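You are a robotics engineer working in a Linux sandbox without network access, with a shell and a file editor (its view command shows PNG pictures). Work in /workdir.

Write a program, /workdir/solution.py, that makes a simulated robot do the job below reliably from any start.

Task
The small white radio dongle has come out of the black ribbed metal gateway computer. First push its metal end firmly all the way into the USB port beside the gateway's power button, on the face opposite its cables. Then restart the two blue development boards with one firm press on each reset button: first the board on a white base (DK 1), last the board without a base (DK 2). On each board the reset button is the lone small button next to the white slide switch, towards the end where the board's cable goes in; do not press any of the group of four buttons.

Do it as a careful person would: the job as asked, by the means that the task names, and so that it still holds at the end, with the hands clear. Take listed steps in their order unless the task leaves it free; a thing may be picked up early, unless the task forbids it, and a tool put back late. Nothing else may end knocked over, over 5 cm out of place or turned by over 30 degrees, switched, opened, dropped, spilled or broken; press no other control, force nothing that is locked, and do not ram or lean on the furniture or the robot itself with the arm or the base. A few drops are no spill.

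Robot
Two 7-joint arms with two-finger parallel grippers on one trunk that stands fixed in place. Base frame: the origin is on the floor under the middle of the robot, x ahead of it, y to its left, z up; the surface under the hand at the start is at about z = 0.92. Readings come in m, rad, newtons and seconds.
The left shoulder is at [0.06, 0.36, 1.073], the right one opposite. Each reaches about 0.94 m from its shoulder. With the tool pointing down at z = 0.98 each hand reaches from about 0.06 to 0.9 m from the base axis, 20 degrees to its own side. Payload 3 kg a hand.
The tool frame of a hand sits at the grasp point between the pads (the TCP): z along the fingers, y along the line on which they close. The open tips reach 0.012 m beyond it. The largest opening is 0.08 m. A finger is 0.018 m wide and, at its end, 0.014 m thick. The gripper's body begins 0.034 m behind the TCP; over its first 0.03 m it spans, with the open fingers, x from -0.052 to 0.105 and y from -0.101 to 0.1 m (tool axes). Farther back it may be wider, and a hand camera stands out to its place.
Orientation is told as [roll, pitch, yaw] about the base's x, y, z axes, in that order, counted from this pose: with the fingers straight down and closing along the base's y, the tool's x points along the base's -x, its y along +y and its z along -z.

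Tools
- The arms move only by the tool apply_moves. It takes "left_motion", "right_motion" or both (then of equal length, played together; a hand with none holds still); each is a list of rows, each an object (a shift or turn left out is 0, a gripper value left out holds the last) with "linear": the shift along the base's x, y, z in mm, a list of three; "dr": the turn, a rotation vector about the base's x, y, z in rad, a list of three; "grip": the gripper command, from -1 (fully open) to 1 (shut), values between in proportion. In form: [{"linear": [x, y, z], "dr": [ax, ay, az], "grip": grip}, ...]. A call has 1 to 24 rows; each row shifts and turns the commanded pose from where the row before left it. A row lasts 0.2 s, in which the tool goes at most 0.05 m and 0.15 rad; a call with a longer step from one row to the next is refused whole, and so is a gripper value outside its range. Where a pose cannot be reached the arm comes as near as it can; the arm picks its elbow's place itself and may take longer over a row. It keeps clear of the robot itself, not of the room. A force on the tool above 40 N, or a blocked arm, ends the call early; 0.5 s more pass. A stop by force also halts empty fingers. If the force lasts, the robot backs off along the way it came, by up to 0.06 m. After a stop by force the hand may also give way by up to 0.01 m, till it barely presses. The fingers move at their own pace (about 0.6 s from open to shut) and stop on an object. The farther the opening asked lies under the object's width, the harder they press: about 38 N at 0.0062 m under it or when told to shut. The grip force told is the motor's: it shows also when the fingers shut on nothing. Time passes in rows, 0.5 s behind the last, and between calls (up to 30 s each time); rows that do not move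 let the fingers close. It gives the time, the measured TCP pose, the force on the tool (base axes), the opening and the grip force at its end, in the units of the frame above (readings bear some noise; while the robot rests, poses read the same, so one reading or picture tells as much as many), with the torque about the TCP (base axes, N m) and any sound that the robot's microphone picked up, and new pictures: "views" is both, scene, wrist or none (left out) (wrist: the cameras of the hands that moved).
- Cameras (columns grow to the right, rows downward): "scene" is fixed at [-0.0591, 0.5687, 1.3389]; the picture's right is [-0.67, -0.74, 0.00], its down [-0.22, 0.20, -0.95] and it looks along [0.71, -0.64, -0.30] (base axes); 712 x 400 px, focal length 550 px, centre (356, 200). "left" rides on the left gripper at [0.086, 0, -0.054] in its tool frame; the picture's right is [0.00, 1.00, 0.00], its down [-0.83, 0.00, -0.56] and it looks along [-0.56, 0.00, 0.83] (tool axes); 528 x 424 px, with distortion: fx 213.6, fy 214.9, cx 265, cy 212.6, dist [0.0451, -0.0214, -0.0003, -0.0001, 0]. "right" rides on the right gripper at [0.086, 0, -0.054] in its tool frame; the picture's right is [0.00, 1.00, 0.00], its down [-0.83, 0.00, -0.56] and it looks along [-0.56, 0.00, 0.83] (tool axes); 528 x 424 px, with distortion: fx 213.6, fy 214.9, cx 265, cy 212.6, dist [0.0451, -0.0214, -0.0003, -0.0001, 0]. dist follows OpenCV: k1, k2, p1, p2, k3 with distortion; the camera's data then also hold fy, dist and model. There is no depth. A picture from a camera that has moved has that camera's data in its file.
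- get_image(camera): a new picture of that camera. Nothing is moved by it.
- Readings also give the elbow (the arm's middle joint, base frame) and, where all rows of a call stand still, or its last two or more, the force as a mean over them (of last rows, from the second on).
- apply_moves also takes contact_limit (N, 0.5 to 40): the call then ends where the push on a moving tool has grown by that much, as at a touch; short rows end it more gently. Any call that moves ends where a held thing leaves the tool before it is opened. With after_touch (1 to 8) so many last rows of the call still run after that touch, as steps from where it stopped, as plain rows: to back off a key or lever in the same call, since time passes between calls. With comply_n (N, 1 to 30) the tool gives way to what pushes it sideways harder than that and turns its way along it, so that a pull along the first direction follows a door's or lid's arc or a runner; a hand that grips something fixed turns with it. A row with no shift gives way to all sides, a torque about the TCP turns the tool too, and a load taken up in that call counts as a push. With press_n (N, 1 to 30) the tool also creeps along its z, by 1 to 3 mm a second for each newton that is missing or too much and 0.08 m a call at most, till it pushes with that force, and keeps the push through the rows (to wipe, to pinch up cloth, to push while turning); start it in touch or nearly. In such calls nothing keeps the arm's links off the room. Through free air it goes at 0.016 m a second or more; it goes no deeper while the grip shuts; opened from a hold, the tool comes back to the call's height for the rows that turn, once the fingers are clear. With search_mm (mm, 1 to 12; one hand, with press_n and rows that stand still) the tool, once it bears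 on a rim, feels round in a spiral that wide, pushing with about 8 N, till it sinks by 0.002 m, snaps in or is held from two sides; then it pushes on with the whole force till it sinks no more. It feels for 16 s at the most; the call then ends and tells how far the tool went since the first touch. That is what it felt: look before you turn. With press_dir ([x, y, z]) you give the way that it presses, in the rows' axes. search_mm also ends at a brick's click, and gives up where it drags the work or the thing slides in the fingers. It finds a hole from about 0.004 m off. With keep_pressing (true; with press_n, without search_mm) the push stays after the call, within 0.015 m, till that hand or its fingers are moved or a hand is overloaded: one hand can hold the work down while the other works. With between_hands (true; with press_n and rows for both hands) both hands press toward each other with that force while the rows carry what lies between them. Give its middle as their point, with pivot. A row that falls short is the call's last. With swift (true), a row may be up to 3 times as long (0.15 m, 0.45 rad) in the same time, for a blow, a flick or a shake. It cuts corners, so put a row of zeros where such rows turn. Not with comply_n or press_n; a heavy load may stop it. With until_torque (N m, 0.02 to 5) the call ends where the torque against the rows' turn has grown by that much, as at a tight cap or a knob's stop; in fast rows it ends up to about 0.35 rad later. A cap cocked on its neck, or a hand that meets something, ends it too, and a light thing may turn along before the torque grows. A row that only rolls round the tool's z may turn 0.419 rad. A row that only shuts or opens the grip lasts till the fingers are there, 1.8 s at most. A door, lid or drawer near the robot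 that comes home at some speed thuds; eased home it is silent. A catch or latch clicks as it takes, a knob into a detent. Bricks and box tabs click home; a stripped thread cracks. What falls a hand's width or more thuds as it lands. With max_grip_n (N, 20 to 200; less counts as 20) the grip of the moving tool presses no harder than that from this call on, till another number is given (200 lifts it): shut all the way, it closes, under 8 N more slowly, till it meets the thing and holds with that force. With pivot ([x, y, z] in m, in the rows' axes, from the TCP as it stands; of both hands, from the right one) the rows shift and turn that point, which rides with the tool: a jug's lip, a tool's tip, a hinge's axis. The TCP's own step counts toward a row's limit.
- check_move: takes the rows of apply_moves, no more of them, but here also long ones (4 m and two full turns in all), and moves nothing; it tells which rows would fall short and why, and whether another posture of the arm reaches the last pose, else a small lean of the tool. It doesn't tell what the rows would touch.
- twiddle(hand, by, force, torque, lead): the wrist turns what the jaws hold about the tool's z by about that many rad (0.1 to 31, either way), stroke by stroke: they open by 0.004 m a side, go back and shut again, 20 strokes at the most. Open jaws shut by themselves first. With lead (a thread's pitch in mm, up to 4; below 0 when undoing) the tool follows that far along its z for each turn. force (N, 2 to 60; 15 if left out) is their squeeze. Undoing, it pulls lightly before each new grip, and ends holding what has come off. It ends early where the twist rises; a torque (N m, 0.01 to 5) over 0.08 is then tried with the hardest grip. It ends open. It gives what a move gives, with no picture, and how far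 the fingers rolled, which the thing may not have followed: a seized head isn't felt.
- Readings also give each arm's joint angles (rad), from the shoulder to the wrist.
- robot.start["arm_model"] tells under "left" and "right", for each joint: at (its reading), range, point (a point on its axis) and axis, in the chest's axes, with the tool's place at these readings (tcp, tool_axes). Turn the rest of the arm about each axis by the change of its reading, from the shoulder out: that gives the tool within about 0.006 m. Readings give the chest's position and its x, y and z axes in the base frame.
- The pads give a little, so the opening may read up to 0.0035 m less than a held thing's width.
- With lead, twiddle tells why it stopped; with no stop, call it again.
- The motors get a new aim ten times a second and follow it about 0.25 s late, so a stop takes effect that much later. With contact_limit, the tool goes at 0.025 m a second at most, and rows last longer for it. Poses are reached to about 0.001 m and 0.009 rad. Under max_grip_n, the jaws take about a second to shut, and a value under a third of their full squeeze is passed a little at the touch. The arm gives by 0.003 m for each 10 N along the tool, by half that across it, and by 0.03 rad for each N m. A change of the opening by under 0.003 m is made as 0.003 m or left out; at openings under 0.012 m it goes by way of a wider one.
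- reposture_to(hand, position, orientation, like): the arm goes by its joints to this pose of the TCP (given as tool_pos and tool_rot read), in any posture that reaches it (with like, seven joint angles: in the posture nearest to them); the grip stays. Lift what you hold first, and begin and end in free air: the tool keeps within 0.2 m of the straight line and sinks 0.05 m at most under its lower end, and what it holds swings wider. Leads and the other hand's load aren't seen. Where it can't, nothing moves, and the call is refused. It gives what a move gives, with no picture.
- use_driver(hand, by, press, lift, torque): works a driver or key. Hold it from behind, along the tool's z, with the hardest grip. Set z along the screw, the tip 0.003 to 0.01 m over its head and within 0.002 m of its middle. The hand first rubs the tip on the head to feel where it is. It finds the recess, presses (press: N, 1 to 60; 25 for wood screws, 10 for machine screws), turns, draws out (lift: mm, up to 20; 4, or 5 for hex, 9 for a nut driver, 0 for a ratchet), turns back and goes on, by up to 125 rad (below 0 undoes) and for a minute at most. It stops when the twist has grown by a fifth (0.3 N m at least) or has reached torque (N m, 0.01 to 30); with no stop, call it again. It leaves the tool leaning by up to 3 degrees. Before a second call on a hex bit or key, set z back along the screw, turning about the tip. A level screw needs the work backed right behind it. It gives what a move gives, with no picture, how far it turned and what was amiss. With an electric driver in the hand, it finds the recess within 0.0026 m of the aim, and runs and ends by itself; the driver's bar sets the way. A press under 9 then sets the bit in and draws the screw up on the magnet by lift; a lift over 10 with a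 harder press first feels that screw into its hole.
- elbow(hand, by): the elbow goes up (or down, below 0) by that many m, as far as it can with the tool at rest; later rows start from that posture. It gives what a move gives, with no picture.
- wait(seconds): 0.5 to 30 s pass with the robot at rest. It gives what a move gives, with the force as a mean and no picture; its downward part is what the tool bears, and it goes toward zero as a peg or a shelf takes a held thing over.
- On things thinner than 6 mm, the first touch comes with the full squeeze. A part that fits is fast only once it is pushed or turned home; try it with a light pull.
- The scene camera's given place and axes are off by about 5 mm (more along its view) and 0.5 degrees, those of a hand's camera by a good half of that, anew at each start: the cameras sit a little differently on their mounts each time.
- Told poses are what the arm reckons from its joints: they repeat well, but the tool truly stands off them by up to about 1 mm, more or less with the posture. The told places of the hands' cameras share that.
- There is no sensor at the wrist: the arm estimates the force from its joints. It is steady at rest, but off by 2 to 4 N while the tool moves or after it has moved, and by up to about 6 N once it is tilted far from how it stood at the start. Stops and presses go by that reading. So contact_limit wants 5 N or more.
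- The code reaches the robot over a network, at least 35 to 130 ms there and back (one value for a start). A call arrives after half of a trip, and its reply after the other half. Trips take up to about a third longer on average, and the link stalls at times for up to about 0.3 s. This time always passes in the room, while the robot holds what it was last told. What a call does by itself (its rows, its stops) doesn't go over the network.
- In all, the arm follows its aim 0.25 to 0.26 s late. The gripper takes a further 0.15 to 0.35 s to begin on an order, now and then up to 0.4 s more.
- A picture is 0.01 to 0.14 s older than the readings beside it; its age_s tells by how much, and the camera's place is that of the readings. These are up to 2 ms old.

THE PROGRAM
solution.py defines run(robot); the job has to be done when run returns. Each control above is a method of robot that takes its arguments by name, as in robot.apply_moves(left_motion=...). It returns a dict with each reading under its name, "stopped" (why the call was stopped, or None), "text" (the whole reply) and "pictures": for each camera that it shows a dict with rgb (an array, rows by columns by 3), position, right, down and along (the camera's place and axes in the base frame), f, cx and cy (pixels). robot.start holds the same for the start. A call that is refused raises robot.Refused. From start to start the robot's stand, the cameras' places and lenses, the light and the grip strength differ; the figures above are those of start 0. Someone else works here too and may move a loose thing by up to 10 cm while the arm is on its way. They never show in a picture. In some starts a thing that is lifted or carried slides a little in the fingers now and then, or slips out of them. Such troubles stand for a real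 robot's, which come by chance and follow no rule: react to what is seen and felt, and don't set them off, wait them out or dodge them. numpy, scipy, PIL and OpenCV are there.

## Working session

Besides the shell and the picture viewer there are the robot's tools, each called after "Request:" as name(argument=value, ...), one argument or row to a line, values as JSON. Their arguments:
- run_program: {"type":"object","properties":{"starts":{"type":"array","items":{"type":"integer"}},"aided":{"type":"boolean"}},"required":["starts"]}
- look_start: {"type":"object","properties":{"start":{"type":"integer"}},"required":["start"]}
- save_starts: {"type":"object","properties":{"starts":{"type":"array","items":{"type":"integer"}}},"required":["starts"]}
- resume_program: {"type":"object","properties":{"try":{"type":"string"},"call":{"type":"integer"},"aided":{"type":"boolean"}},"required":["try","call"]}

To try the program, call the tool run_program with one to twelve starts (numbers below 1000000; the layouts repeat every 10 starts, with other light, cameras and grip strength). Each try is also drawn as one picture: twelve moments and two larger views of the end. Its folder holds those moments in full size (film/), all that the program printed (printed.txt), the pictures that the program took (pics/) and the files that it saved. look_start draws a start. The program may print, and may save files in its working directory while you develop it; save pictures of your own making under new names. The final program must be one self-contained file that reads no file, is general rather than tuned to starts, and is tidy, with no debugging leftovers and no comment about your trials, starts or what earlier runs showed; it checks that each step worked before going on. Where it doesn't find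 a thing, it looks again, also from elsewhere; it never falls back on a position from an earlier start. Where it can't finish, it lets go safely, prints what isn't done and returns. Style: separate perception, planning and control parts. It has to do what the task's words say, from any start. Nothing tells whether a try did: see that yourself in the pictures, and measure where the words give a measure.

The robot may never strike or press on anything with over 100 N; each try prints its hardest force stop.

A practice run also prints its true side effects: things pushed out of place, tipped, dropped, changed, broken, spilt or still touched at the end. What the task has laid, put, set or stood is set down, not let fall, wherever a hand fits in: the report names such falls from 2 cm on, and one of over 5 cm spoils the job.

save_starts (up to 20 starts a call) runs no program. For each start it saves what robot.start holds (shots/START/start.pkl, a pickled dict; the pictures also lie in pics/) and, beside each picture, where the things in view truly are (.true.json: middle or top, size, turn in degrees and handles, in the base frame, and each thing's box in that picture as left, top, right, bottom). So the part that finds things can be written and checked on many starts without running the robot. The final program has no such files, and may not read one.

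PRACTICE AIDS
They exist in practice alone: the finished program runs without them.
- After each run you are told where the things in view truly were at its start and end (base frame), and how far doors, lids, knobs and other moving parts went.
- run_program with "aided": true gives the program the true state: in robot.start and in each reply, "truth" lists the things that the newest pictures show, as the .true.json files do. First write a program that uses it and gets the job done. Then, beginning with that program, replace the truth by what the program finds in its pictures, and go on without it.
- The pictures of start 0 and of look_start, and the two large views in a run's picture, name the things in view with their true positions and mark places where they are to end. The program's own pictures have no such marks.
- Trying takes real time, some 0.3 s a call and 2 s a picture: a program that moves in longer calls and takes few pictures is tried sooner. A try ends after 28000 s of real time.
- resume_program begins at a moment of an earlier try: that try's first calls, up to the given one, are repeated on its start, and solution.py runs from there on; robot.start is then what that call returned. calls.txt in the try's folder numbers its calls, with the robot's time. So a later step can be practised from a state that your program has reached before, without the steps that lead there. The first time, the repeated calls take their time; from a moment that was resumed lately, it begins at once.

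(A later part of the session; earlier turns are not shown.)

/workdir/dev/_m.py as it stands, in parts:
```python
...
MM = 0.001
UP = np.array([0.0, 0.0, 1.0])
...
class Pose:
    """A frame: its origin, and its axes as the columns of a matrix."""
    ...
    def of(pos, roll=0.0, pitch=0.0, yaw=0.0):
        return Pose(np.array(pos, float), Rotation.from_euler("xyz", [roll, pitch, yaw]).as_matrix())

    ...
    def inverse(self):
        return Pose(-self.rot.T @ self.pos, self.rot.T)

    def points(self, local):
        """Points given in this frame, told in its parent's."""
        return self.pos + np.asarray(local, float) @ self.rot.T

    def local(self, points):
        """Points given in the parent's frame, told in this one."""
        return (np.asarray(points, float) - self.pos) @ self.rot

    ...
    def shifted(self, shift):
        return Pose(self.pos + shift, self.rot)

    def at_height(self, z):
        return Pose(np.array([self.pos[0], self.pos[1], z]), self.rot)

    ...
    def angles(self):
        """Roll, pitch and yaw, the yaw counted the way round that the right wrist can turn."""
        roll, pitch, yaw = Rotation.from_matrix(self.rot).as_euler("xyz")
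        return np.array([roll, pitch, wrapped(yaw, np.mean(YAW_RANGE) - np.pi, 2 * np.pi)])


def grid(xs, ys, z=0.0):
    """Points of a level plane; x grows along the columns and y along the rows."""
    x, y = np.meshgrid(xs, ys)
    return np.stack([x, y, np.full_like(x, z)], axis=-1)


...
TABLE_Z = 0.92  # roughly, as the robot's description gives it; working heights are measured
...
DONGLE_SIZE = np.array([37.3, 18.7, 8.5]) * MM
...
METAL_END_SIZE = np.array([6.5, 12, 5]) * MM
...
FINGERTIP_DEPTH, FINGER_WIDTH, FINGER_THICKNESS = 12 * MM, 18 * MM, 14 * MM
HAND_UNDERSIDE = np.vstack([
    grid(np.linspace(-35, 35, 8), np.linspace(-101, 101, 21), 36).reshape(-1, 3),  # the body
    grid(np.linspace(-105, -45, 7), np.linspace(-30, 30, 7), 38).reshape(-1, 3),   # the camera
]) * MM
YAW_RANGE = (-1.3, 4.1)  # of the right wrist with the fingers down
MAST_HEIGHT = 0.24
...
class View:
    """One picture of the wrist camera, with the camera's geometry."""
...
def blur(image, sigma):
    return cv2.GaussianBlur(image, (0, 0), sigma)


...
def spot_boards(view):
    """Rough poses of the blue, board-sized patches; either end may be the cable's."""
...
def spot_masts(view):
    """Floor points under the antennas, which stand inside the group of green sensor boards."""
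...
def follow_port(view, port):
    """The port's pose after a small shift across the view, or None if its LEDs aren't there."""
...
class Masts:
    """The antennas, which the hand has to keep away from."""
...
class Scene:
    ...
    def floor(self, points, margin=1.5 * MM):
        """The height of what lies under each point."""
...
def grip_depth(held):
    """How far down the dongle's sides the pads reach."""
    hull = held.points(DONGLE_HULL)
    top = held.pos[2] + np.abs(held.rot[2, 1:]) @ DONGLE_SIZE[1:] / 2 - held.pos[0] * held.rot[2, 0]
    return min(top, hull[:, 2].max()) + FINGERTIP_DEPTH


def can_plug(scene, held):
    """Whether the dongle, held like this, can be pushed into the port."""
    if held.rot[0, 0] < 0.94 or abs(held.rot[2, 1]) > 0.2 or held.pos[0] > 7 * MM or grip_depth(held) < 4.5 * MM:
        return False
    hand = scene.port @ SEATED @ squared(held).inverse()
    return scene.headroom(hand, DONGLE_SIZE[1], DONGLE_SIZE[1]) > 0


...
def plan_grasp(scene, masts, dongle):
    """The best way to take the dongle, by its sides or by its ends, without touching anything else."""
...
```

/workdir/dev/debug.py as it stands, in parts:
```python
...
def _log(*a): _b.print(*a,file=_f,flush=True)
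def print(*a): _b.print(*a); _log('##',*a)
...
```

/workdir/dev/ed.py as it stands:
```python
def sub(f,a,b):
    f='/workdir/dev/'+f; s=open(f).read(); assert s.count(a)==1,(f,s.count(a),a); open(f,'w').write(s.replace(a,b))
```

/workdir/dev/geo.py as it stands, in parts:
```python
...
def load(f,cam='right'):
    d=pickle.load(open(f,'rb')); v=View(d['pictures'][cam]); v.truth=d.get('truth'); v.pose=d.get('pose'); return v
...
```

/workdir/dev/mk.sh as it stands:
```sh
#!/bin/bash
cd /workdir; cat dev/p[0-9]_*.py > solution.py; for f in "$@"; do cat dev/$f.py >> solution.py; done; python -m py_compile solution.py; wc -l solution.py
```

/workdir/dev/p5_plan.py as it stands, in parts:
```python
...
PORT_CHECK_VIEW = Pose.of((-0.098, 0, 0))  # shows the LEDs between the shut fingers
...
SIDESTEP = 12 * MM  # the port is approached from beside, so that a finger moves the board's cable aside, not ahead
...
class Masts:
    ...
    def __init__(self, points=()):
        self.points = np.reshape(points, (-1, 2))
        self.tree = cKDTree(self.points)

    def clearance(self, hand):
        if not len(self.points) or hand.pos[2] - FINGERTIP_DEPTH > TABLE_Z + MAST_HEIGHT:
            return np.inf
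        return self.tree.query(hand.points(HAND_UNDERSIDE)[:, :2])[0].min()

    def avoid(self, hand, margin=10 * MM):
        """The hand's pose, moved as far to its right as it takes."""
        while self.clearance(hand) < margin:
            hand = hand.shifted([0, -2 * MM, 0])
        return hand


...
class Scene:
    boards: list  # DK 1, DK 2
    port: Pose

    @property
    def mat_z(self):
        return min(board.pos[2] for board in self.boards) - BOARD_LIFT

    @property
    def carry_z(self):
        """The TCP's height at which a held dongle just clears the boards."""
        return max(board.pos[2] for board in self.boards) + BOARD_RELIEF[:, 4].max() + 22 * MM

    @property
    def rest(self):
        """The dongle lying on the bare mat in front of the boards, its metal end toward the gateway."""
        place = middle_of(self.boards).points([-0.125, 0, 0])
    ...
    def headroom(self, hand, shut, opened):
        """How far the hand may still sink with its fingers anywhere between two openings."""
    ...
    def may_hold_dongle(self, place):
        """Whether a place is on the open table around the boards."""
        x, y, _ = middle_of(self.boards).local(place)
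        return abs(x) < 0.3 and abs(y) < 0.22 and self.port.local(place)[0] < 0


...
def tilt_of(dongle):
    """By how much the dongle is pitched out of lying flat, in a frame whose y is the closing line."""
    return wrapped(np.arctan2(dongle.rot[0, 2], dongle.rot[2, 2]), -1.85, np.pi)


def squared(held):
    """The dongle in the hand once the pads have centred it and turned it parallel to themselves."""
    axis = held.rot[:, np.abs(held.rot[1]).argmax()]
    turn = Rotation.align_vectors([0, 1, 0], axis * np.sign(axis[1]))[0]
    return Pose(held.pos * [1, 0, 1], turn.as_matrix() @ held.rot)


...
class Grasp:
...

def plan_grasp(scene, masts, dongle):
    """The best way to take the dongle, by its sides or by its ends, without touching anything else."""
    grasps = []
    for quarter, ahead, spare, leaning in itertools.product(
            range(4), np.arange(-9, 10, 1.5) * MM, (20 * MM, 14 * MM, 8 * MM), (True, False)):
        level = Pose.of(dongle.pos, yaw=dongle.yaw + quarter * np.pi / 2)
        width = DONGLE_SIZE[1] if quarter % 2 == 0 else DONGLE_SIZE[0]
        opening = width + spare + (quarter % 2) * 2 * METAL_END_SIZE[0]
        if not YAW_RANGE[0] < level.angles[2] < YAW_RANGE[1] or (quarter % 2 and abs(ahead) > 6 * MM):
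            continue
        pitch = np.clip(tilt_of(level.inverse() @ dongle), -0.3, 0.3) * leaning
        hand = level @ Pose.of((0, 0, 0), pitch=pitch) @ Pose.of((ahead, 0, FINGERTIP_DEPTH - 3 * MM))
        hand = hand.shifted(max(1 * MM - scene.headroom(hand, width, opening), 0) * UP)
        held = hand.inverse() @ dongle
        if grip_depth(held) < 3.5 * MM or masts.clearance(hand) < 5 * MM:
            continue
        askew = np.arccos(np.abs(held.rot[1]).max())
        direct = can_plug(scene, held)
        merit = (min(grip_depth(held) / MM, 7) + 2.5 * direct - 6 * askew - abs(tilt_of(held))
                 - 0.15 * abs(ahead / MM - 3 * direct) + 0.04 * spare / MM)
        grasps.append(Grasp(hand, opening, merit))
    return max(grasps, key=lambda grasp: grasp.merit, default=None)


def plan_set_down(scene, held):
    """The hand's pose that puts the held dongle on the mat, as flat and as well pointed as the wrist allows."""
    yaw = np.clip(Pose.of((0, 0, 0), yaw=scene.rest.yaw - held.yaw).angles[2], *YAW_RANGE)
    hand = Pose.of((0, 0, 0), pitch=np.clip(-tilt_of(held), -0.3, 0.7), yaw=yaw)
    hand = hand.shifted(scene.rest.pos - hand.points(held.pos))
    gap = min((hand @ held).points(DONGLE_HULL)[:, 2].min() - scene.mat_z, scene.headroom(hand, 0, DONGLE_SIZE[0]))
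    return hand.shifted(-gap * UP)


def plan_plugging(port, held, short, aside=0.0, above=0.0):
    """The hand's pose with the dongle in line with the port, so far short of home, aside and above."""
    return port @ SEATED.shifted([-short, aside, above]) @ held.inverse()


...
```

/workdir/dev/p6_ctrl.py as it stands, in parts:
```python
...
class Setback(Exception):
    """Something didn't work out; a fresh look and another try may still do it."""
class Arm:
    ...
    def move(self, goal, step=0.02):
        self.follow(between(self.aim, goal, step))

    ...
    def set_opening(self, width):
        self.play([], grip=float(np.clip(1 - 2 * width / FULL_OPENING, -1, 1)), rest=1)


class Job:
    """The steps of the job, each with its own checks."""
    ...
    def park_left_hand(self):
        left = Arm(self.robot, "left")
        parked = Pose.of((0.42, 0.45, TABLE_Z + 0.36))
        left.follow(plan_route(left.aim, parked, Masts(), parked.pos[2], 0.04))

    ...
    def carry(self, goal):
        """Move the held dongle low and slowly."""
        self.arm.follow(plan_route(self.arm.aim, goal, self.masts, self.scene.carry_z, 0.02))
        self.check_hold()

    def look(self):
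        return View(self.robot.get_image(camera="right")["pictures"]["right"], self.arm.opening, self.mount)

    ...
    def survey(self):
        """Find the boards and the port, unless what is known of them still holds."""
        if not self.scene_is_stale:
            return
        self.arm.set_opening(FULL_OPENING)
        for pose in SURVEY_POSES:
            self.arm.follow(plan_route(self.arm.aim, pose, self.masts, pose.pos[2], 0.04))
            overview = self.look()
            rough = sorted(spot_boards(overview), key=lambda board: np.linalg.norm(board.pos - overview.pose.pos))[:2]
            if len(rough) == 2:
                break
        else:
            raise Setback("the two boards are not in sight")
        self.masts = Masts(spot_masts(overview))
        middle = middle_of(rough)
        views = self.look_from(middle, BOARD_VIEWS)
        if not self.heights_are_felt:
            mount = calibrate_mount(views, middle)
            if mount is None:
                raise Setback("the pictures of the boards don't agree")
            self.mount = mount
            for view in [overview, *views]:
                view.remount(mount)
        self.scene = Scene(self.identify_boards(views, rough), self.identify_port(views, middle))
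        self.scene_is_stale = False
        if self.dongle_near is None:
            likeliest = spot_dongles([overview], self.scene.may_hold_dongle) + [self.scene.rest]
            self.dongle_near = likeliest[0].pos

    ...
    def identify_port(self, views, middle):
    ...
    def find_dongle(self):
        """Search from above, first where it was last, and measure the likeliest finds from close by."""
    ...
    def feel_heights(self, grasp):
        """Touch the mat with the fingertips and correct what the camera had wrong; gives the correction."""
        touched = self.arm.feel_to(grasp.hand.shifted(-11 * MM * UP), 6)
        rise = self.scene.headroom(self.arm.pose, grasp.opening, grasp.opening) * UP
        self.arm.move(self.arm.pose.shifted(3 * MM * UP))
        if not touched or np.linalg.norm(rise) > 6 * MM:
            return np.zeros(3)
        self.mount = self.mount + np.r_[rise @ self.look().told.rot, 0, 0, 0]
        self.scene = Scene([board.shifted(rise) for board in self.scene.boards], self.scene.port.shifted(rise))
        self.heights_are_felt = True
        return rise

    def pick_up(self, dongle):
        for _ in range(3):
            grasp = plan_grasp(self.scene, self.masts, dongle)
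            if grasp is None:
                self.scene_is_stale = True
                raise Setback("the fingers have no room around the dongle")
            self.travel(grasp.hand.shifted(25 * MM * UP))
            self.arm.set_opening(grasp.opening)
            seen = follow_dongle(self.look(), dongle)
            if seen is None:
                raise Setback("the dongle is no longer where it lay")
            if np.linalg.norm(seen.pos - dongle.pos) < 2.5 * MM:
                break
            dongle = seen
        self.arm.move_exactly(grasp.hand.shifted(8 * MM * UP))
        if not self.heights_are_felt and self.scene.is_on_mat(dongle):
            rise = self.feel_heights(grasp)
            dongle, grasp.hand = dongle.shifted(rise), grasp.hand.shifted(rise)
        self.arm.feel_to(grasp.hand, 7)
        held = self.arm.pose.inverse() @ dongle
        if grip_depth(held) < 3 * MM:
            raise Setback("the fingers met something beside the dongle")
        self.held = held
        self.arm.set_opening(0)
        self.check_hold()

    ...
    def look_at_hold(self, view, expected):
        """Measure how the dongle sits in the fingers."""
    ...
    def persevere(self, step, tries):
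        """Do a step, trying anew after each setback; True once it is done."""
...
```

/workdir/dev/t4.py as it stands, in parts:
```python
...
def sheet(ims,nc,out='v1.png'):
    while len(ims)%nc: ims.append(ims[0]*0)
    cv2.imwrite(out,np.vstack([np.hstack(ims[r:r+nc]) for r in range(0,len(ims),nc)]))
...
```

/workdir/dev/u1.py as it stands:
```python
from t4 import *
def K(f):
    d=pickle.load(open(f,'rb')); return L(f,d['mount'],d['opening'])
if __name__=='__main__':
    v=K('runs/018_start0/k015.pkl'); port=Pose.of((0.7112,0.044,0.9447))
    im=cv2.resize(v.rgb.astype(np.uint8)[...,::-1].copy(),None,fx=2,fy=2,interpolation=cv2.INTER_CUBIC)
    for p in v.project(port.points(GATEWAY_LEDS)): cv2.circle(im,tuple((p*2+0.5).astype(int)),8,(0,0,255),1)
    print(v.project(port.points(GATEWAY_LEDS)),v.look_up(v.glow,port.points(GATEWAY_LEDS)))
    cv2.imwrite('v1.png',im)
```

```bash
cd /workdir/dev; cat > u5.py <<'E'
from u1 import *
rows=[]
for s in sorted(int(x) for x in os.listdir('shots')):
    d=pickle.load(open(f'shots/{s}/start.pkl','rb')); p=d['pictures']['right']; rgb=np.asarray(p['rgb'],np.float32)
    v=View(p,0.08,np.zeros(6)); g=rgb.mean(axis=2)
    body=rgb[400:420,200:330]; noise=(body.mean(axis=2)-blur(body.mean(axis=2),2)).std()
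    sharp=np.percentile(abs(blur(g,0.7)-blur(g,1.4)),99.5)/np.percentile(abs(blur(g,2)-blur(g,4)),99.5)
    cast=np.median(rgb.reshape(-1,3),axis=0)
    rows.append((s,np.median(g),np.percentile(g,99),noise,sharp,cast[0]/cast[1],cast[2]/cast[1],len(spot_boards(v)),p['f']))
R=np.array(rows)
for k,n in enumerate(['start','median','p99','noise','sharp','r/g','b/g','boards','f']):
    if k: o=np.argsort(R[:,k]); print(n,'low',[(int(R[i,0]),round(R[i,k],2)) for i in o[:4]],'med',np.median(R[:,k]).round(2),'high',[(int(R[i,0]),round(R[i,k],2)) for i in o[-4:]])
E
python u5.py | sed 's/np.float64//g'
```

```text
median low [(30, (53.0)), (5, (57.0)), (6, (58.0)), (39, (59.0))] med 69.33 high [(26, (79.67)), (16, (81.33)), (33, (81.67)), (19, (82.33))]
p99 low [(30, (179.67)), (3, (192.67)), (31, (198.0)), (20, (198.67))] med 229.33 high [(18, (250.67)), (37, (252.33)), (33, (253.0)), (19, (255.0))]
noise low [(32, (0.76)), (17, (0.8)), (25, (0.89)), (0, (0.9))] med 2.19 high [(37, (10.9)), (16, (11.41)), (12, (13.4)), (18, (19.83))]
sharp low [(31, (0.47)), (30, (0.5)), (3, (0.51)), (35, (0.51))] med 0.69 high [(6, (0.83)), (20, (0.91)), (22, (1.02)), (18, (1.04))]
r/g low [(30, (0.89)), (3, (0.9)), (15, (0.91)), (29, (0.91))] med 0.96 high [(38, (1.01)), (35, (1.03)), (19, (1.05)), (10, (1.07))]
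b/g low [(5, (0.95)), (34, (0.97)), (10, (0.97)), (20, (0.98))] med 1.04 high [(32, (1.07)), (11, (1.08)), (26, (1.09)), (15, (1.12))]
boards low [(1, (0.0)), (19, (0.0)), (23, (0.0)), (33, (0.0))] med 2.0 high [(36, (2.0)), (37, (2.0)), (38, (2.0)), (39, (2.0))]
f low [(0, (213.6)), (1, (213.6)), (2, (213.6)), (3, (213.6))] med 213.6 high [(36, (213.6)), (37, (213.6)), (38, (213.6)), (39, (213.6))]
```

```bash
cd /workdir/dev; cat > u6.py <<'E'
from u1 import *
v=K('runs/021_start4/k000.pkl'); masts=Masts(spot_masts(v))
scene=Scene([Pose.of((0.572,0.052,0.931),yaw=-0.03),Pose.of((0.568,-0.030,0.9243),yaw=-0.03)],Pose.of((0.7113,0.0438,0.9445)))
from multiprocessing import Pool
def one(a):
    x,y,yaw=a; d=Pose.of((x,y,0),yaw=np.radians(yaw))
    foot=d.points(grid(np.linspace(-18,18,13),np.linspace(-8.5,8.5,7)).reshape(-1,3)*MM); h=scene.floor(foot,0)
    if h.max()>0.96 or d.points([0.025,0,0])[0]>0.711: return ' '
    if h.max()>0.921 and np.mean(h>0.921)<0.5: return ' '
    g=plan_grasp(scene,masts,d.at_height(h.max()+0.00425))
    if g is None: return 'X'
    held=g.hand.inverse()@d.at_height(h.max()+0.00425)
    return 'd' if can_plug(scene,held) else ('s' if abs(held.rot[0,0])>0.7 else 'e') if grip_depth(held)>4.5*MM else '!'
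xs=np.arange(0.645,0.70,0.006); ys=np.arange(0.1,-0.03,-0.008); yaws=(0,25,-25,60,90,180)
t=time.time()
with Pool(2) as P:
    for y in ys: print('%.3f'%y,' | '.join(''.join(P.map(one,[(x,y,a) for x in xs])) for a in yaws))
print(time.time()-t); t=time.time(); one((0.43,0.05,0)); print(time.time()-t)
E
python u6.py
```

```text
0.100 eXXXXXX    | XXXXXXXX   | XXXsssss   |  XXXXXXXe  |   dddddddd | eXXXXXXsd 
0.092    XXXX    |    XXXXX   | eXXXdddd   |    XXXXXX  |   dXXXXXee |    XXXXsd 
0.084    XXXX    |    XXXXX   |    XXXXs   |    XXXXXX  |   XXXXXXee |    XXXXsd 
0.076    XXXX    |     XXXX   |     XXXX   |      XXXX  |       XXee |    XXXXsd 
0.068    XXXX    |        X   | d   XXXX   |        XX  | d     XXee |    XXXXsd 
0.060 dd         | !      s   | dd     X   | !      XX  | d     eeee | dd     dd 
0.052 ddd        | !!     X   | !!     X   | s     XXX  | d     eeee | ddd    dd 
0.044 d          | s     XX   | !      s   | !    XXXX  | d     eeee | d      dd 
0.036    Xsdd    |    XXXXX   |       ss   | !   XeXXX  |       eeee |    Xsdddd 
0.028    Xsdd    |    XXXXX   |    dddss   |    XXXXXX  |   XXXeeeee |    Xsdddd 
0.020    Xsdd    |    XXXds   |    ddsss   |   XXXXXXX  |   XXXeeeee |    Xsdddd 
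0.012    dddd    |   Xddsss   |    dssss   |   XXXXXXX  |  XXXXeeeee |    dddddd 
0.004    Xddd    |    ddsss   |   XXssss   |   XXXXXXX  |  XXXXeeeee |    Xddddd 
-0.004    Xddd    |    ddsss   |    XXXXX   |     XXXXX  |  XXXeeeeee |    Xddddd 
-0.012    Xddd    |       ss   |    XXXXX   |       XXX  |      eeeee |    Xddddd 
-0.020 d          |       ss   | s    dXX   |       XXX  |      eeeee | d      dd 
-0.028 d          | !      s   | !      s   |      eXXX  |      eeeee | d      dd 
33.75545144081116
0.16449236869812012/workdir/dev/_m.py:865: RuntimeWarning: invalid value encountered in arccos
  askew = np.arccos(np.abs(held.rot[1]).max())
/workdir/dev/_m.py:865: RuntimeWarning: invalid value encountered in arccos
  askew = np.arccos(np.abs(held.rot[1]).max())
```

```bash
cd /workdir/dev; python - <<'E'
s=open('p5_plan.py').read()
a=s.index('def plan_grasp('); b=s.index('def plan_set_down(')
s=s[:a]+'''def hands_around(dongle):
    """Hand poses with the dongle's sides or ends between the fingertips, each with the width that it spans."""
    for quarter, twist, ahead, leaning in itertools.product(
            range(4), (0, -0.25, 0.25, -0.5, 0.5), np.arange(-15, 16, 1.5) * MM, (True, False)):
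        width = DONGLE_SIZE[0] + 2 * METAL_END_SIZE[0] if quarter % 2 else DONGLE_SIZE[1]
        level = Pose.of(dongle.pos, yaw=dongle.yaw + quarter * np.pi / 2)
        pitch = np.clip(tilt_of(level.inverse() @ dongle), -0.3, 0.3) * leaning
        hand = level @ Pose.of((0, 0, 0), pitch=pitch) @ Pose.of((ahead, 0, FINGERTIP_DEPTH - 3 * MM))
        hand = Pose.of(hand.pos, pitch=pitch, yaw=level.yaw + twist)
        if YAW_RANGE[0] < hand.angles[2] < YAW_RANGE[1] and not (quarter % 2 and (twist or abs(ahead) > 6 * MM)):
            yield hand, width / np.cos(twist) + FINGER_WIDTH * np.tan(abs(twist))


def plan_grasp(scene, masts, dongle):
    """The best way to take the dongle without touching anything else, or None."""
    grasps = []
    for (hand, width), spare in itertools.product(hands_around(dongle), (20 * MM, 12 * MM, 6 * MM)):
        hand = hand.shifted(max(1 * MM - scene.headroom(hand, DONGLE_SIZE[1], width + spare), 0) * UP)
        held = hand.inverse() @ dongle
        if grip_depth(held) < 3.5 * MM or masts.clearance(hand) < 5 * MM:
            continue
        askew = np.arccos(min(np.abs(held.rot[1]).max(), 1))
        direct = can_plug(scene, held)
        merit = (min(grip_depth(held) / MM, 7) + 2.5 * direct - 6 * askew - abs(tilt_of(held))
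                 - 0.15 * abs(held.pos[0] / MM + 3 * direct) + 0.06 * spare / MM)
        grasps.append(Grasp(hand, width + spare, merit))
    return max(grasps, key=lambda grasp: grasp.merit, default=None)


'''+s[b:]
open('p5_plan.py','w').write(s)
E
python u6.py
```

```text
0.100 eXssddd    | XXXXXXse   | XXsssddd   |  ddssssse  |   dddddddd | eXsssdddd 
0.092    sddd    |    XXXss   | XXXsdddd   |    XXXXXX  |   dssddsee |    sddddd 
0.084    XXsd    |    XXsss   |    XXsdd   |    XXXXXX  |   dXXsssee |    XXsddd 
0.076    XXsd    |     Xsss   |     sddd   |      XXXX  |       XXee |    XXsddd 
0.068    Xsdd    |        s   | d   sddd   |        XX  | d     XXee |    Xssddd 
0.060 dd         | !      d   | dd     d   | d      XX  | d     eeee | dd     dd 
0.052 ddd        | dd     d   | dd     d   | d     XXX  | d     eeee | ddd    dd 
0.044 d          | d     dd   | d      d   | d    XXXX  | d     eeee | d      dd 
0.036    sddd    |    Xsddd   |       dd   | d   XXXXX  |       eeee |    sddddd 
0.028    sddd    |    ssddd   |    ddddd   |    XeXXXX  |   XXXeeeee |    sddddd 
0.020    dddd    |    sssdd   |    ddddd   |   XXeXsXX  |   XXXeeeee |    sddddd 
0.012    dddd    |   dddddd   |    ddddd   |   XXXssXX  |  XXXXeeeee |    dddddd 
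0.004    dddd    |    ddddd   |   Xsdddd   |   XXsssXX  |  XXXXeeeee |    dddddd 
-0.004    dddd    |    ddddd   |    ssddd   |     dssXX  |  XXXeeeeee |    dddddd 
-0.012    dddd    |       dd   |    sdddd   |       sXX  |      eeeee |    sddddd 
-0.020 d          |       dd   | d    ddd   |       XXX  |      eeeee | d      dd 
-0.028 d          | d      d   | d      d   |      XXXX  |      eeeee | d      dd 
165.84958577156067
0.9227755069732666
```

```bash
cd /workdir/dev; python - <<'E'
from ed import sub
sub('p5_plan.py','''    def clearance(self, hand):
        if not len(self.points) or hand.pos[2] - FINGERTIP_DEPTH > TABLE_Z + MAST_HEIGHT:
            return np.inf
        return self.tree.query(hand.points(HAND_UNDERSIDE)[:, :2])[0].min()
''','''    def distance(self, points):
        return np.min(self.tree.query(points[..., :2])[0])

    def clearance(self, hand):
        if hand.pos[2] - FINGERTIP_DEPTH > TABLE_Z + MAST_HEIGHT:
            return np.inf
        return self.distance(hand.points(HAND_UNDERSIDE))
''')
sub('p5_plan.py','''        self.points = np.reshape(points, (-1, 2))
        self.tree = cKDTree(self.points)
''','''        self.tree = cKDTree(np.reshape(points, (-1, 2)))
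''')
sub('p5_plan.py','''    port: Pose

''','''    port: Pose
    masts: Masts

    def shifted(self, shift):
        return Scene([board.shifted(shift) for board in self.boards], self.port.shifted(shift), self.masts)

''')
sub('p5_plan.py','and self.port.local(place)[0] < 0','and self.port.local(place)[0] < 0 and self.masts.distance(place) > 0.02')
sub('p5_plan.py','def plan_grasp(scene, masts, dongle):','def plan_grasp(scene, dongle):')
sub('p5_plan.py','or masts.clearance(hand) < 5 * MM','or scene.masts.clearance(hand) < 5 * MM')
sub('p6_ctrl.py','plan_grasp(self.scene, self.masts, dongle)','plan_grasp(self.scene, dongle)')
sub('p6_ctrl.py','Scene([board.shifted(rise) for board in self.scene.boards], self.scene.port.shifted(rise))','self.scene.shifted(rise)')
sub('p6_ctrl.py','self.identify_port(views, middle))','self.identify_port(views, middle), self.masts)')
sub('u6.py','0.9445)))','0.9445)),masts)'); sub('u6.py','scene,masts,','scene,')
E
python -c "
from scipy.spatial import cKDTree; import numpy as np
print(cKDTree(np.zeros((0,2))).query(np.zeros((3,2))), cKDTree(np.zeros((0,2))).query(np.zeros(2)))"
cat > drops.py <<'E'


def run(robot):
    job=Job(robot); job.park_left_hand()
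    rng=np.random.default_rng(int(np.asarray(robot.start['pictures']['right']['rgb']).sum())+SEED)
    def step():
        job.survey(); job.pick_up(job.find_dongle())
        if not can_plug(job.scene,job.held): raise Setback('regrasp')
        job.held=squared(job.held); port=job.scene.port
        job.carry((port@PORT_CHECK_VIEW).at_height(job.scene.carry_z+4*MM))
        p=follow_port(job.look(),port)
        job.arm.move(plan_plugging(port,job.held,26*MM,-SIDESTEP,3*MM),0.01)
        job.look_at_hold(job.look(),job.held)
    global print
    print=lambda *a:_log('##',*a)
    for k in range(COUNT):
        t0=job.arm.reply['time_s']
        ok=job.persevere(step,6); _b.print(k,'ok' if ok else 'FAILED',round(job.arm.reply['time_s']-t0),end='; ')
        if not ok: break
        port=job.scene.port
        short=rng.uniform(*SHORT); z=job.scene.carry_z+2*MM
        g=plan_plugging(port,job.held,short,rng.uniform(-0.018,0.004)).at_height(z if short>0.03 else z-0.008)
        g=job.masts.avoid(g@Pose.of((0,0,0),yaw=rng.normal()*YAWSD*(1 if short>0.025 else 0.3)))
        try: job.arm.move(job.arm.aim.at_height(z)); job.arm.move(g.at_height(z)); job.arm.move(g)
        except Setback as e: print('real',e)
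        print('DROP',k,round(short*1e3))
        job.arm.set_opening(0.03)
    job.persevere(job.withdraw,2)
E
cat > cfg.py <<'E'

SEED=1; COUNT=10; SHORT=(0.01,0.075); YAWSD=0.2
E
cd ..; dev/mk.sh debug cfg drops
```

```text
(array([inf, inf, inf]), array([0, 0, 0])) (inf, 0)
1401 solution.py
```

Request:
run_program(
  starts=[30,19],
  aided=true,
)

```text
start 30: the program ran to its end; ended at 354 s after 241 calls; force stops 0; side effects: none; picture: runs/023_start30/film.png
truly, at the start (base frame, m): radio dongle middle [0.431, 0.05, 0.924], turned -90.0 degrees; antenna middle [0.593, 0.27, 1.052], turned -90.0 degrees; antenna middle [0.593, 0.321, 1.052], turned -90.0 degrees; antenna middle [0.592, 0.218, 1.053], turned -90.0 degrees; antenna middle [0.643, 0.269, 1.052], turned -90.0 degrees; antenna middle [0.644, 0.321, 1.053], turned -90.0 degrees; antenna middle [0.643, 0.218, 1.052], turned -90.0 degrees; antenna middle [0.592, 0.167, 1.052], turned -90.0 degrees; antenna middle [0.642, 0.166, 1.053], turned -90.0 degrees; pack 02 battery plug middle [0.572, 0.428, 1.032], turned -179.0 degrees; battery lead middle [0.564, 0.418, 0.997]; sensor node middle [0.573, 0.269, 0.94], turned -90.0 degrees; battery lead middle [0.673, 0.213, 0.964]; battery lead middle [0.679, 0.26, 0.958]; pack 08 battery plug middle [0.669, 0.254, 0.954], turned 172.0 degrees; battery lead middle [0.671, 0.341, 0.96]
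truly, at the end (base frame, m): radio dongle middle [0.446, 0.012, 0.924], turned -90.0 degrees; pack 02 battery plug middle [0.572, 0.428, 1.032], turned -179.0 degrees; ribbon cable connector middle [0.518, -0.084, 0.923], turned -35.0 degrees; antenna middle [0.592, 0.167, 1.052], turned -90.0 degrees; development board middle [0.568, -0.03, 0.926], turned -91.0 degrees; ribbon cable middle [0.566, -0.078, 0.922]; battery lead middle [0.564, 0.418, 0.997]; pack 01 battery plug middle [0.554, 0.5, 0.99], turned -174.0 degrees; development board middle [0.569, 0.049, 0.929], turned -86.0 degrees; antenna middle [0.593, 0.321, 1.052], turned -90.0 degrees; ribbon cable connector middle [0.614, -0.082, 0.923], turned -65.0 degrees; antistatic bag middle [0.607, -0.172, 0.929], turned -90.0 degrees; antenna middle [0.642, 0.166, 1.053], turned -90.0 degrees; antenna middle [0.593, 0.27, 1.052], turned -90.0 degrees; antenna middle [0.592, 0.218, 1.053], turned -90.0 degrees; battery lead middle [0.554, 0.472, 0.956]
truly, parts that move: laptop escape key slides from 0 (shut) to 2 (open) mm: -0 at the start, -0 to -0 on the way, -0 at the end; left board reset button slides from 0 (shut) to 1 (open) mm: -0 at the start, -0 to -0 on the way, -0 at the end; right board reset button slides from 0 (shut) to 1 (open) mm: -0 at the start, -0 to -0 on the way, -0 at the end; right board switch slides from 0 (shut) to 5 (open) mm: 5 at the start, 5 to 5 on the way, 5 at the end; right board third button slides from 0 (shut) to 1 (open) mm: -0 at the start, -0 to -0 on the way, -0 at the end; right board fourth button slides from 0 (shut) to 1 (open) mm: -0 at the start, -0 to -0 on the way, -0 at the end; right board send button slides from 0 (shut) to 1 (open) mm: -0 at the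 start, -0 to -0 on the way, -0 at the end; left board switch slides from 0 (shut) to 5 (open) mm: 5 at the start, 5 to 5 on the way, 5 at the end
0 ok 163; 1 FAILED 176;

start 19: the program ran to its end; ended at 653 s after 474 calls; force stops 1, the hardest at 41 N; side effects: board was pushed out of place; usb cord was pushed out of place; picture: runs/023_start19/film.png
truly, at the start (base frame, m): radio dongle middle [0.331, -0.05, 0.924], turned -90.0 degrees; antenna middle [0.543, 0.118, 1.052], turned -90.0 degrees; antenna middle [0.542, 0.066, 1.053], turned -90.0 degrees; antenna middle [0.543, 0.169, 1.052], turned -90.0 degrees; antenna middle [0.492, 0.118, 1.053], turned -90.0 degrees; antenna middle [0.492, 0.067, 1.052], turned -90.0 degrees; antenna middle [0.493, 0.17, 1.052], turned -90.0 degrees; antenna middle [0.544, 0.221, 1.053], turned -90.0 degrees; laptop lid middle [0.636, -0.525, 1.07], turned to 113.5 degrees (shut 0.0, open 135.0); antenna middle [0.493, 0.221, 1.052], turned -90.0 degrees; battery lead middle [0.573, 0.113, 0.964]; laptop escape key middle [0.536, -0.355, 0.948], slid to -0.0 (shut 0.0, open 0.002); battery lead middle [0.579, 0.16, 0.958]; pack 08 battery plug middle [0.569, 0.155, 0.954], turned 172.0 degrees; laptop network plug middle [0.601, -0.366, 0.936], turned 91.0 degrees; laptop refresh key middle [0.536, -0.445, 0.948], slid to -0.0 (shut 0.0, open 0.002)
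truly, at the end (base frame, m): antenna middle [0.493, 0.068, 1.052], turned -89.0 degrees; antenna middle [0.542, 0.067, 1.053], turned -90.0 degrees; antenna middle [0.492, 0.118, 1.053], turned -90.0 degrees; antenna middle [0.543, 0.118, 1.052], turned -90.0 degrees; board plug middle [0.359, -0.032, 0.932], turned 17.0 degrees; antenna middle [0.493, 0.17, 1.052], turned -90.0 degrees; pack 02 battery plug middle [0.472, 0.328, 1.032], turned -179.0 degrees; development board middle [0.468, -0.13, 0.926], turned -91.0 degrees; board cable middle [0.582, -0.05, 0.95]; pack 01 battery plug middle [0.454, 0.4, 0.99], turned -174.0 degrees; antenna middle [0.543, 0.169, 1.052], turned -90.0 degrees; sensor node middle [0.473, 0.067, 0.94], turned -89.0 degrees; development board middle [0.331, 0.046, 0.929], turned -163.0 degrees; ribbon cable connector middle [0.418, -0.184, 0.923], turned -35.0 degrees; ribbon cable middle [0.466, -0.178, 0.922]; board plug middle [0.548, -0.128, 0.925], turned 89.0 degrees
truly, parts that move: laptop lid turns from 0 (shut) to 135 (open) degrees: 113.5 at the start, 113.4 to 113.5 on the way, 113.4 at the end; laptop escape key slides from 0 (shut) to 2 (open) mm: -0 at the start, -0 to -0 on the way, -0 at the end; laptop refresh key slides from 0 (shut) to 2 (open) mm: -0 at the start, -0 to -0 on the way, -0 at the end; laptop space key slides from 0 (shut) to 2 (open) mm: -0 at the start, -0 to -0 on the way, -0 at the end; left board reset button slides from 0 (shut) to 1 (open) mm: -0 at the start, -0 to -0 on the way, -0 at the end; right board reset button slides from 0 (shut) to 1 (open) mm: -0 at the start, -0 to -0 on the way, -0 at the end; right board switch slides from 0 (shut) to 5 (open) mm: 5 at the start, 5 to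 5 on the way, 5 at the end; right board third button slides from 0 (shut) to 1 (open) mm: -0 at the start, -0 to -0 on the way, -0 at the end
0 ok 60; 1 ok 65; 2 ok 28; 3 ok 70; 4 FAILED 411;
```

```bash
cd /workdir; cat > dev/sum.sh <<'E'
#!/bin/bash
for d in "$@"; do echo "== $d"; grep -h "##\|locate_dongle\|plan_grasp\|in_hand\|follow_port None\|follow_dongle None\|heard\|<< feel" $d/log.txt | grep -v "Done: park" | cut -c1-110; done
E
dev/sum.sh runs/023_start30 runs/023_start19
```

```text
== runs/023_start30
  > locate_dongle <[431.   49.2 925.4] [ 0.  -0.   0.2]>
  > plan_grasp <[434.   49.2 934.4] [ 0.  -0.   0.2]> open 39 merit 10.7
<< feel_heights [-0.  -0.  -0.5]
## Setback: the right arm was stopped in row 11 (right hand): the held thing left the tool; the commanded pose
  > locate_dongle <[537.   43.8 940.3] [ -1.9 -13.8   7.4]>
  > plan_grasp <[540.6  44.3 951.3] [  0.  -13.8   7.4]> open 39 merit 9.7
## Setback: the right arm was stopped in row 5 (right hand): the held thing left the tool; the commanded pose 
  > locate_dongle <[590.6  49.1 941.1] [-17.8   1.7   4.7]>
  > plan_grasp <[590.6  49.1 952.3] [ 0.   0.  94.7]> open 70 merit 7.7
## Setback: regrasp.
  > locate_dongle <[445.4  13.1 924.9] [-0.  -0.   0.6]>
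  > plan_grasp <[448.4  13.1 933.9] [ 0.  -0.   0.6]> open 39 merit 10.7
  > follow_dongle None
## Setback: the dongle is no longer where it lay.
  > locate_dongle <[470.5 109.2 924.9] [ 0.  -0.   6.2]>
  > plan_grasp <[473.5 109.5 933.9] [ 0.  -0.   6.2]> open 39 merit 10.7
  > locate_in_hand <[-4.4 -0.9 -8.6] [0.2 0.5 0.4]>
## DROP 0 32
  > locate_dongle <[664.4  37.4 925.7] [22.8  1.8  3.2]>
  > plan_grasp <[676.7  38.1 934.8] [  0.   -1.8 168.9]> open 44 merit 3.6
  > follow_dongle None
## Setback: the dongle is no longer where it lay.
  > locate_dongle <[664.4  37.6 924.9] [0.  0.  3.3]>
  > plan_grasp <[679.4  38.5 933.9] [   0.    -0.  -176.7]> open 39 merit 5.9
  > follow_dongle None
## Setback: the dongle is no longer where it lay.
  > locate_dongle <[664.8  38.  924.9] [-0.   0.1  3.2]>
  > plan_grasp <[679.7  38.8 933.9] [   0.    -0.1 -176.8]> open 39 merit 5.9
  > follow_dongle None
## Setback: the dongle is no longer where it lay.
  > locate_dongle <[664.3  37.3 927.5] [-0.9  4.   3.5]>
  > plan_grasp <[679.3  38.2 936.5] [   0.     0.  -176.5]> open 39 merit 5.8
  > follow_dongle None
## Setback: the dongle is no longer where it lay.
  > locate_dongle <[664.4  37.6 924.9] [0.  0.1 3.6]>
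  > plan_grasp <[679.4  38.5 933.9] [   0.    -0.1 -176.4]> open 39 merit 5.9
## Setback: the right arm fell short of its goal.
  > locate_dongle <[669.7  39.5 924.6] [10.9  1.6  7.8]>
  > plan_grasp <[677.4  40.5 934.4] [ 0.   1.6 -6.6]> open 44 merit 8.2
  > locate_in_hand <[-10.8  -1.1  -9.9] [-0.1 -1.   0.7]>
## Setback: the dongle has slid too far in the fingers.
== runs/023_start19
  > locate_dongle <[331.5 -50.9 923.5] [0. 0. 0.]>
  > plan_grasp <[334.5 -50.9 932.5] [0. 0. 0.]> open 39 merit 10.7
<< feel_heights [0.  0.  0.8]
  > locate_in_hand <[-3.1 -0.6 -7.9] [0.1 0.6 0.1]>
## DROP 0 24
  > locate_dongle <[568.1 -71.3 924.2] [ 0.   0.1 -3.9]>
  > plan_grasp <[577.1 -71.9 933.2] [ 0.   0.1 -3.9]> open 39 merit 9.8
  > follow_port None
  > locate_in_hand <[-10.1  -1.  -10.1] [ 0.   0.8 -0.1]>
## Setback: the dongle has slid too far in the fingers.
  > locate_dongle <[345.1 -87.7 924.2] [-0.  -0.   0.2]>
  > plan_grasp <[348.1 -87.7 933.2] [ 0.  -0.   0.2]> open 39 merit 10.7
  > locate_in_hand <[-4.8 -0.7 -8. ] [-0.1  0.7 -0.1]>
## DROP 1 30
  > locate_dongle <[565.7 -84.7 924.2] [-0.   0.1 -0.5]>
  > plan_grasp <[568.7 -84.7 933.2] [ 0.   0.1 -0.5]> open 25 merit 9.9
  > locate_in_hand <[-4.1 -0.8 -7.7] [0.1 0.2 0. ]>
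## DROP 2 32
  > locate_dongle <[561.  -79.8 926.2] [-25.4   0.7   6.5]>
  > plan_grasp <[568.5 -78.9 935.2] [  0.    0.  157.9]> open 51 merit 3.0
## Setback: regrasp.
  > locate_dongle <[341.3 -89.1 924.2] [ 0. -0.  1.]>
  > plan_grasp <[344.3 -89.  933.2] [ 0. -0.  1.]> open 39 merit 10.7
  > locate_in_hand <[-4.  -0.9 -8.2] [0.1 0.8 0.1]>
## DROP 3 72
  > locate_dongle <[522.2 -68.6 924.2] [-0.   0.   0.6]>
  > plan_grasp None
## Setback: the fingers have no room around the dongle.
  > locate_dongle <[521.5 -68.7 927.3] [-26.    1.5   0.9]>
  > plan_grasp <[521.5 -68.7 936.3] [ 0.   0.  90.9]> open 70 merit 7.6
## Setback: regrasp.
317.1 [290.4  13.6 954.4] [  0. -17.  90.] F[ 0.4 -1.6  0.5] w58.8 g0  heard: thud
  > locate_dongle None
  > locate_dongle None
  > locate_dongle None
  > locate_dongle None
  > locate_dongle None
  > locate_dongle None
  > locate_dongle None
  > locate_dongle None
  > locate_dongle None
  > locate_dongle None
## Setback: the dongle is not in sight.
  > locate_dongle None
## Setback: the right arm fell short of its goal.
  > locate_dongle None
  > locate_dongle None
  > locate_dongle None
  > locate_dongle None
  > locate_dongle None
## Setback: the right arm was stopped in row 7 (right hand): the force on the tool passed its limit at 41 N (t
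  > locate_dongle None
  > locate_dongle None
  > locate_dongle None
  > locate_dongle None
  > locate_dongle None
  > locate_dongle None
  > locate_dongle None
  > locate_dongle None
  > locate_dongle None
  > locate_dongle None
## Setback: the dongle is not in sight.
```

```bash
cd /workdir; n=$(grep -n "DROP 3" runs/023_start19/log.txt | cut -d: -f1); tail -n +$((n-4)) runs/023_start19/log.txt | grep -v "locate_board\|^ *[0-9.]* .*w79\|pic k.*zzz" | head -75 | cut -c1-150; grep -B3 "41 N" runs/023_start19/log.txt | cut -c1-200
```

```text
  > blend_holds <[-3.7 -0.9 -8.8] [0.  0.3 0. ]>
235.7 [570.4 -69.  961.6] [0. 0. 0.] F[0.  0.7 0.1] w18.1 g33  
236.9 [524.5 -67.7 961.7] [0. 0. 0.] F[ 0.6 -0.8 -0.3] w18.1 g33  
237.7 [524.6 -67.6 961.6] [0. 0. 0.] F[ 0.8 -0.8  0. ] w18.1 g33  
## DROP 3 72
238.8 [524.8 -67.7 961.6] [ 0. -0.  0.] F[ 0.7 -1.3  0.3] w30.0 g0  
239.8 [524.4 -67.  993.7] [ 0. -0.  0.] F[ 0.1 -0.9  0.5] w30.0 g0  
>> find_dongle
  pic k056 ([0.522, -0.068, 0.924], 1.0, 90)
  pic k057 ([0.522, -0.068, 0.924], 1.0, 90)
  > spot_dongles [<[522.3 -69.  925.9] [1.8 8.3 2. ]> <[ 551.4 -142.9  928.5] [9.  7.9 7.6]> <[ 582.9 -278.1  919.8] [-11.7   3.4 -26.7]> <[ 532.5 -22
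  pic k058 ([0.522, -0.068, 0.924], 1.0, 90)
  pic k059 ([0.522, -0.068, 0.924], 1.0, 90)
  pic k060 ([0.522, -0.068, 0.924], 1.0, 90)
  > locate_dongle <[522.2 -68.6 924.2] [-0.   0.   0.6]>
>> pick_up
  > plan_grasp None
## Setback: the fingers have no room around the dongle.
  pic k061 ([0.522, -0.068, 0.924], 1.0, 90)
  > spot_boards [<[331.1  44.9 928. ] [  0.    0.  -72.9]> <[ 466.7 -129.7  928. ] [ 0.   0.  -1.3]>]
  pic k062 ([0.522, -0.068, 0.924], 1.0, 90)
  pic k063 ([0.522, -0.068, 0.924], 1.0, 90)
  pic k064 ([0.522, -0.068, 0.924], 1.0, 90)
  pic k065 ([0.522, -0.068, 0.924], 1.0, 90)
  pic k066 ([0.522, -0.068, 0.924], 1.0, 90)
>> identify_port
  > find_port None
  pic k067 ([0.522, -0.068, 0.924], 1.0, 90)
  > find_port None
  pic k068 ([0.522, -0.068, 0.924], 1.0, 90)
  > find_port None
  pic k069 ([0.522, -0.068, 0.924], 1.0, 90)
  > find_port <[622.5 -57.7 936. ] [ 0.   0.  -0.1]>
  pic k070 ([0.522, -0.068, 0.924], 1.0, 90)
  pic k071 ([0.522, -0.068, 0.924], 1.0, 90)
  pic k072 ([0.522, -0.068, 0.924], 1.0, 90)
<< identify_port <[611.3 -57.6 944.8] [0.  0.  0.1]>
>> find_dongle
  pic k073 ([0.522, -0.068, 0.924], 1.0, 90)
  pic k074 ([0.522, -0.068, 0.924], 1.0, 90)
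  > spot_dongles [<[522.3 -69.  925.9] [5.2 8.6 1.7]> <[ 558.2 -142.6  926.1] [-3.9 -1.1  9.2]> <[ 578.8 -275.3  921.6] [ -3.4  -9.8 -23. ]>]
  pic k075 ([0.522, -0.068, 0.924], 1.0, 90)
  pic k076 ([0.522, -0.068, 0.924], 1.0, 90)
  pic k077 ([0.522, -0.068, 0.924], 1.0, 90)
  > locate_dongle <[521.5 -68.7 927.3] [-26.    1.5   0.9]>
>> pick_up
  > plan_grasp <[521.5 -68.7 936.3] [ 0.   0.  90.9]> open 70 merit 7.6
303.2 [520.2 -72.  961.2] [ 0.  0. 91.] F[-0.2 -0.5  0.8] w69.9 g0  
  pic k078 ([0.522, -0.068, 0.924], 1.0, 90)
  > follow_dongle <[522.2 -68.3 927.1] [-25.8   1.9   1.9]>
304.3 [520.4 -71.8 944. ] [ 0.  0. 91.] F[0.5 0.  0. ] w69.9 g0  
305.1 [521.4 -68.2 944. ] [ 0.  0. 91.] F[-0.5 -0.3  0. ] w69.9 g0  
306.7 [521.8 -68.7 936. ] [ 0. -0. 91.] F[ 0.4 -0.8  0.6] w69.9 g0  
308.4 [521.8 -68.7 936. ] [ 0. -0. 91.] F[ 0.3 -0.8  0.6] w36.7 g34  
## Setback: regrasp.
>> set_down
  > plan_set_down <[290.4  13.3 952.9] [  0.  -17.2  90.1]>
312.1 [289.9  13.1 958.7] [ -0. -17.  90.] F[ 1.4 -2.3  0.5] w36.7 g33  
313.7 [289.6  13.2 954.1] [ -0. -17.  90.] F[ 0.7 -1.   0.3] w36.7 g33  the force on the tool changed by  
314.8 [290.4  13.6 954.6] [ -0. -17.  90.] F[ 1.  -1.9  0.4] w36.7 g32  the force on the tool changed by  
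315.9 [290.4  13.5 954.4] [  0. -17.  90.] F[ 0.5 -1.6  0.4] w36.7 g33  the force on the tool changed by  
317.1 [290.4  13.6 954.4] [  0. -17.  90.] F[ 0.4 -1.6  0.5] w58.8 g0  heard: thud
318.1 [290.2  13.6 994.1] [  0. -17.  90.] F[ 0.3 -0.8 -0.1] w58.8 g0  
>> find_dongle
  pic k079 ([-0.044, 0.197, 0.05], -35.0, 90)
  pic k080 ([-0.044, 0.197, 0.05], -35.0, 90)
  > spot_dongles [<[235.4 247.6 931.1] [ -4.6  11.1 -85.2]> <[275.4 249.8 947.8] [-8.4 -3.6 96.2]> <[255.5 -28.9 945. ] [13.2 -0.4 90. ]> <[297.7 201.
  pic k081 ([-0.044, 0.197, 0.05], -35.0, 90)
  pic k082 ([-0.044, 0.197, 0.05], -35.0, 90)
  pic k083 ([-0.044, 0.197, 0.05], -35.0, 90)
  > locate_dongle None
  pic k084 ([-0.044, 0.197, 0.05], -35.0, 90)
  pic k085 ([-0.044, 0.197, 0.05], -35.0, 90)
  pic k086 ([-0.044, 0.197, 0.05], -35.0, 90)
  > locate_dongle None
521.4 [ 593.  -312.2  998.5] [-1.  2. 76.] F[-3.1  8.9  0.9] w79.8 g0  
  pic k146 ([-0.044, 0.197, 0.05], -35.0, 90)
523.4 [ 601.7 -311.8 1003.7] [-2.  5. 47.] F[ 0.8 -0.6  0. ] w79.8 g0  the force on the tool passed its  
## Setback: the right arm was stopped in row 7 (right hand): the force on the tool passed its limit at 41 N (the readings are from after the stop); the commanded pose is now the measured one.
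```

```bash
cd /workdir; n=$(grep -n "DROP 2" runs/023_start19/log.txt | cut -d: -f1); tail -n +$((n+14)) runs/023_start19/log.txt | head -28 | cut -c1-130; cat > dev/pk.py <<'E'
from u1 import *
# pk.py run ncols scale k...
run,nc,sc=sys.argv[1],int(sys.argv[2]),float(sys.argv[3]); ims=[]
for k in sys.argv[4:]:
    d=pickle.load(open(f'runs/{run}/k{int(k):03d}.pkl','rb')); im=np.asarray(d['pictures']['right']['rgb'])[...,::-1].copy()
    im=cv2.resize(im,None,fx=sc,fy=sc,interpolation=cv2.INTER_CUBIC if sc>1 else cv2.INTER_AREA); cv2.putText(im,k,(4,16),0,0.6,(0,255,255),2); ims.append(im)
sheet(ims,nc)
E
cd dev; python pk.py 023_start19 3 0.9 42 44 46 47 48 49
```

```text
179.4 [ 595.8  -80.9 1000.1] [0. 0. 0.] F[ 0.5 -1.   0.8] w80.0 g0  
  pic k046 ([0.561, -0.079, 0.924], 7.0, 90)
  > locate_dongle <[561.  -79.8 926.2] [-25.4   0.7   6.5]>
>> pick_up
  > plan_grasp <[568.5 -78.9 935.2] [  0.    0.  157.9]> open 51 merit 3.0
185.8 [568.3 -77.9 960.1] [  0.   0. 158.] F[ 0.1 -0.7 -0.2] w80.0 g0  
186.8 [568.5 -78.1 959.8] [  0.   0. 158.] F[ 0.1 -1.5 -0.2] w51.0 g0  
  pic k047 ([0.561, -0.079, 0.924], 7.0, 90)
  > follow_dongle <[559.  -79.5 926. ] [-25.5   0.3   5.9]>
187.7 [567.9 -78.  944.1] [  0.   0. 158.] F[ 1.5 -0.5  2.7] w51.0 g0  
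188.5 [568.7 -78.6 941.9] [  0.  -0. 158.] F[0.8 0.  2.8] w51.0 g1  
189.4 [569.  -79.4 943.1] [  0.  -0. 158.] F[-0.5  0.3  1.5] w51.0 g0  
190.9 [568.9 -79.6 935.6] [ -0.  -0. 158.] F[ 0.1 -0.5  4.2] w50.8 g0  
192.6 [568.3 -76.5 935.8] [ -0.  -0. 158.] F[-0.5  5.4  2.4] w18.5 g33  
## Setback: regrasp.
>> set_down
  > plan_set_down <[353.8 -87.2 932.9] [   0.    -6.3 -180. ]>
196.0 [353.8 -88.3 938.7] [ -0.  -7. 180.] F[-0.9 -0.7  0.9] w17.8 g33  
197.4 [354.1 -88.  936.2] [ -0.  -6. 180.] F[-0.8 -0.7  0.5] w17.8 g33  the force on the tool changed by  
198.5 [354.2 -88.  936.2] [ -0.  -6. 180.] F[-0.9 -0.5  1. ] w17.8 g33  the force on the tool changed by  
199.7 [354.2 -88.  936.2] [ -0.  -6. 180.] F[-0.8 -0.3  0.6] w39.9 g0  
200.9 [354.5 -88.2 994.5] [ -0.  -6. 180.] F[ 0.4 -0.8  0.2] w39.9 g0  
>> find_dongle
202.2 [354.5 -88.3 994.4] [ -0.  -6. 180.] F[ 0.6 -0.5  0.4] w79.8 g0  
209.2 [ 295.5 -107.8 1089.1] [-0.  0. -0.] F[0.5 0.  0.1] w79.8 g0  
  pic k048 ([0.341, -0.088, 0.924], 1.0, 90)
210.5 [ 386.  -128.2 1069.2] [-0.  0. -0.] F[ 0.3 -0.6 -0.4] w79.8 g0  
  pic k049 ([0.341, -0.088, 0.924], 1.0, 90)
```

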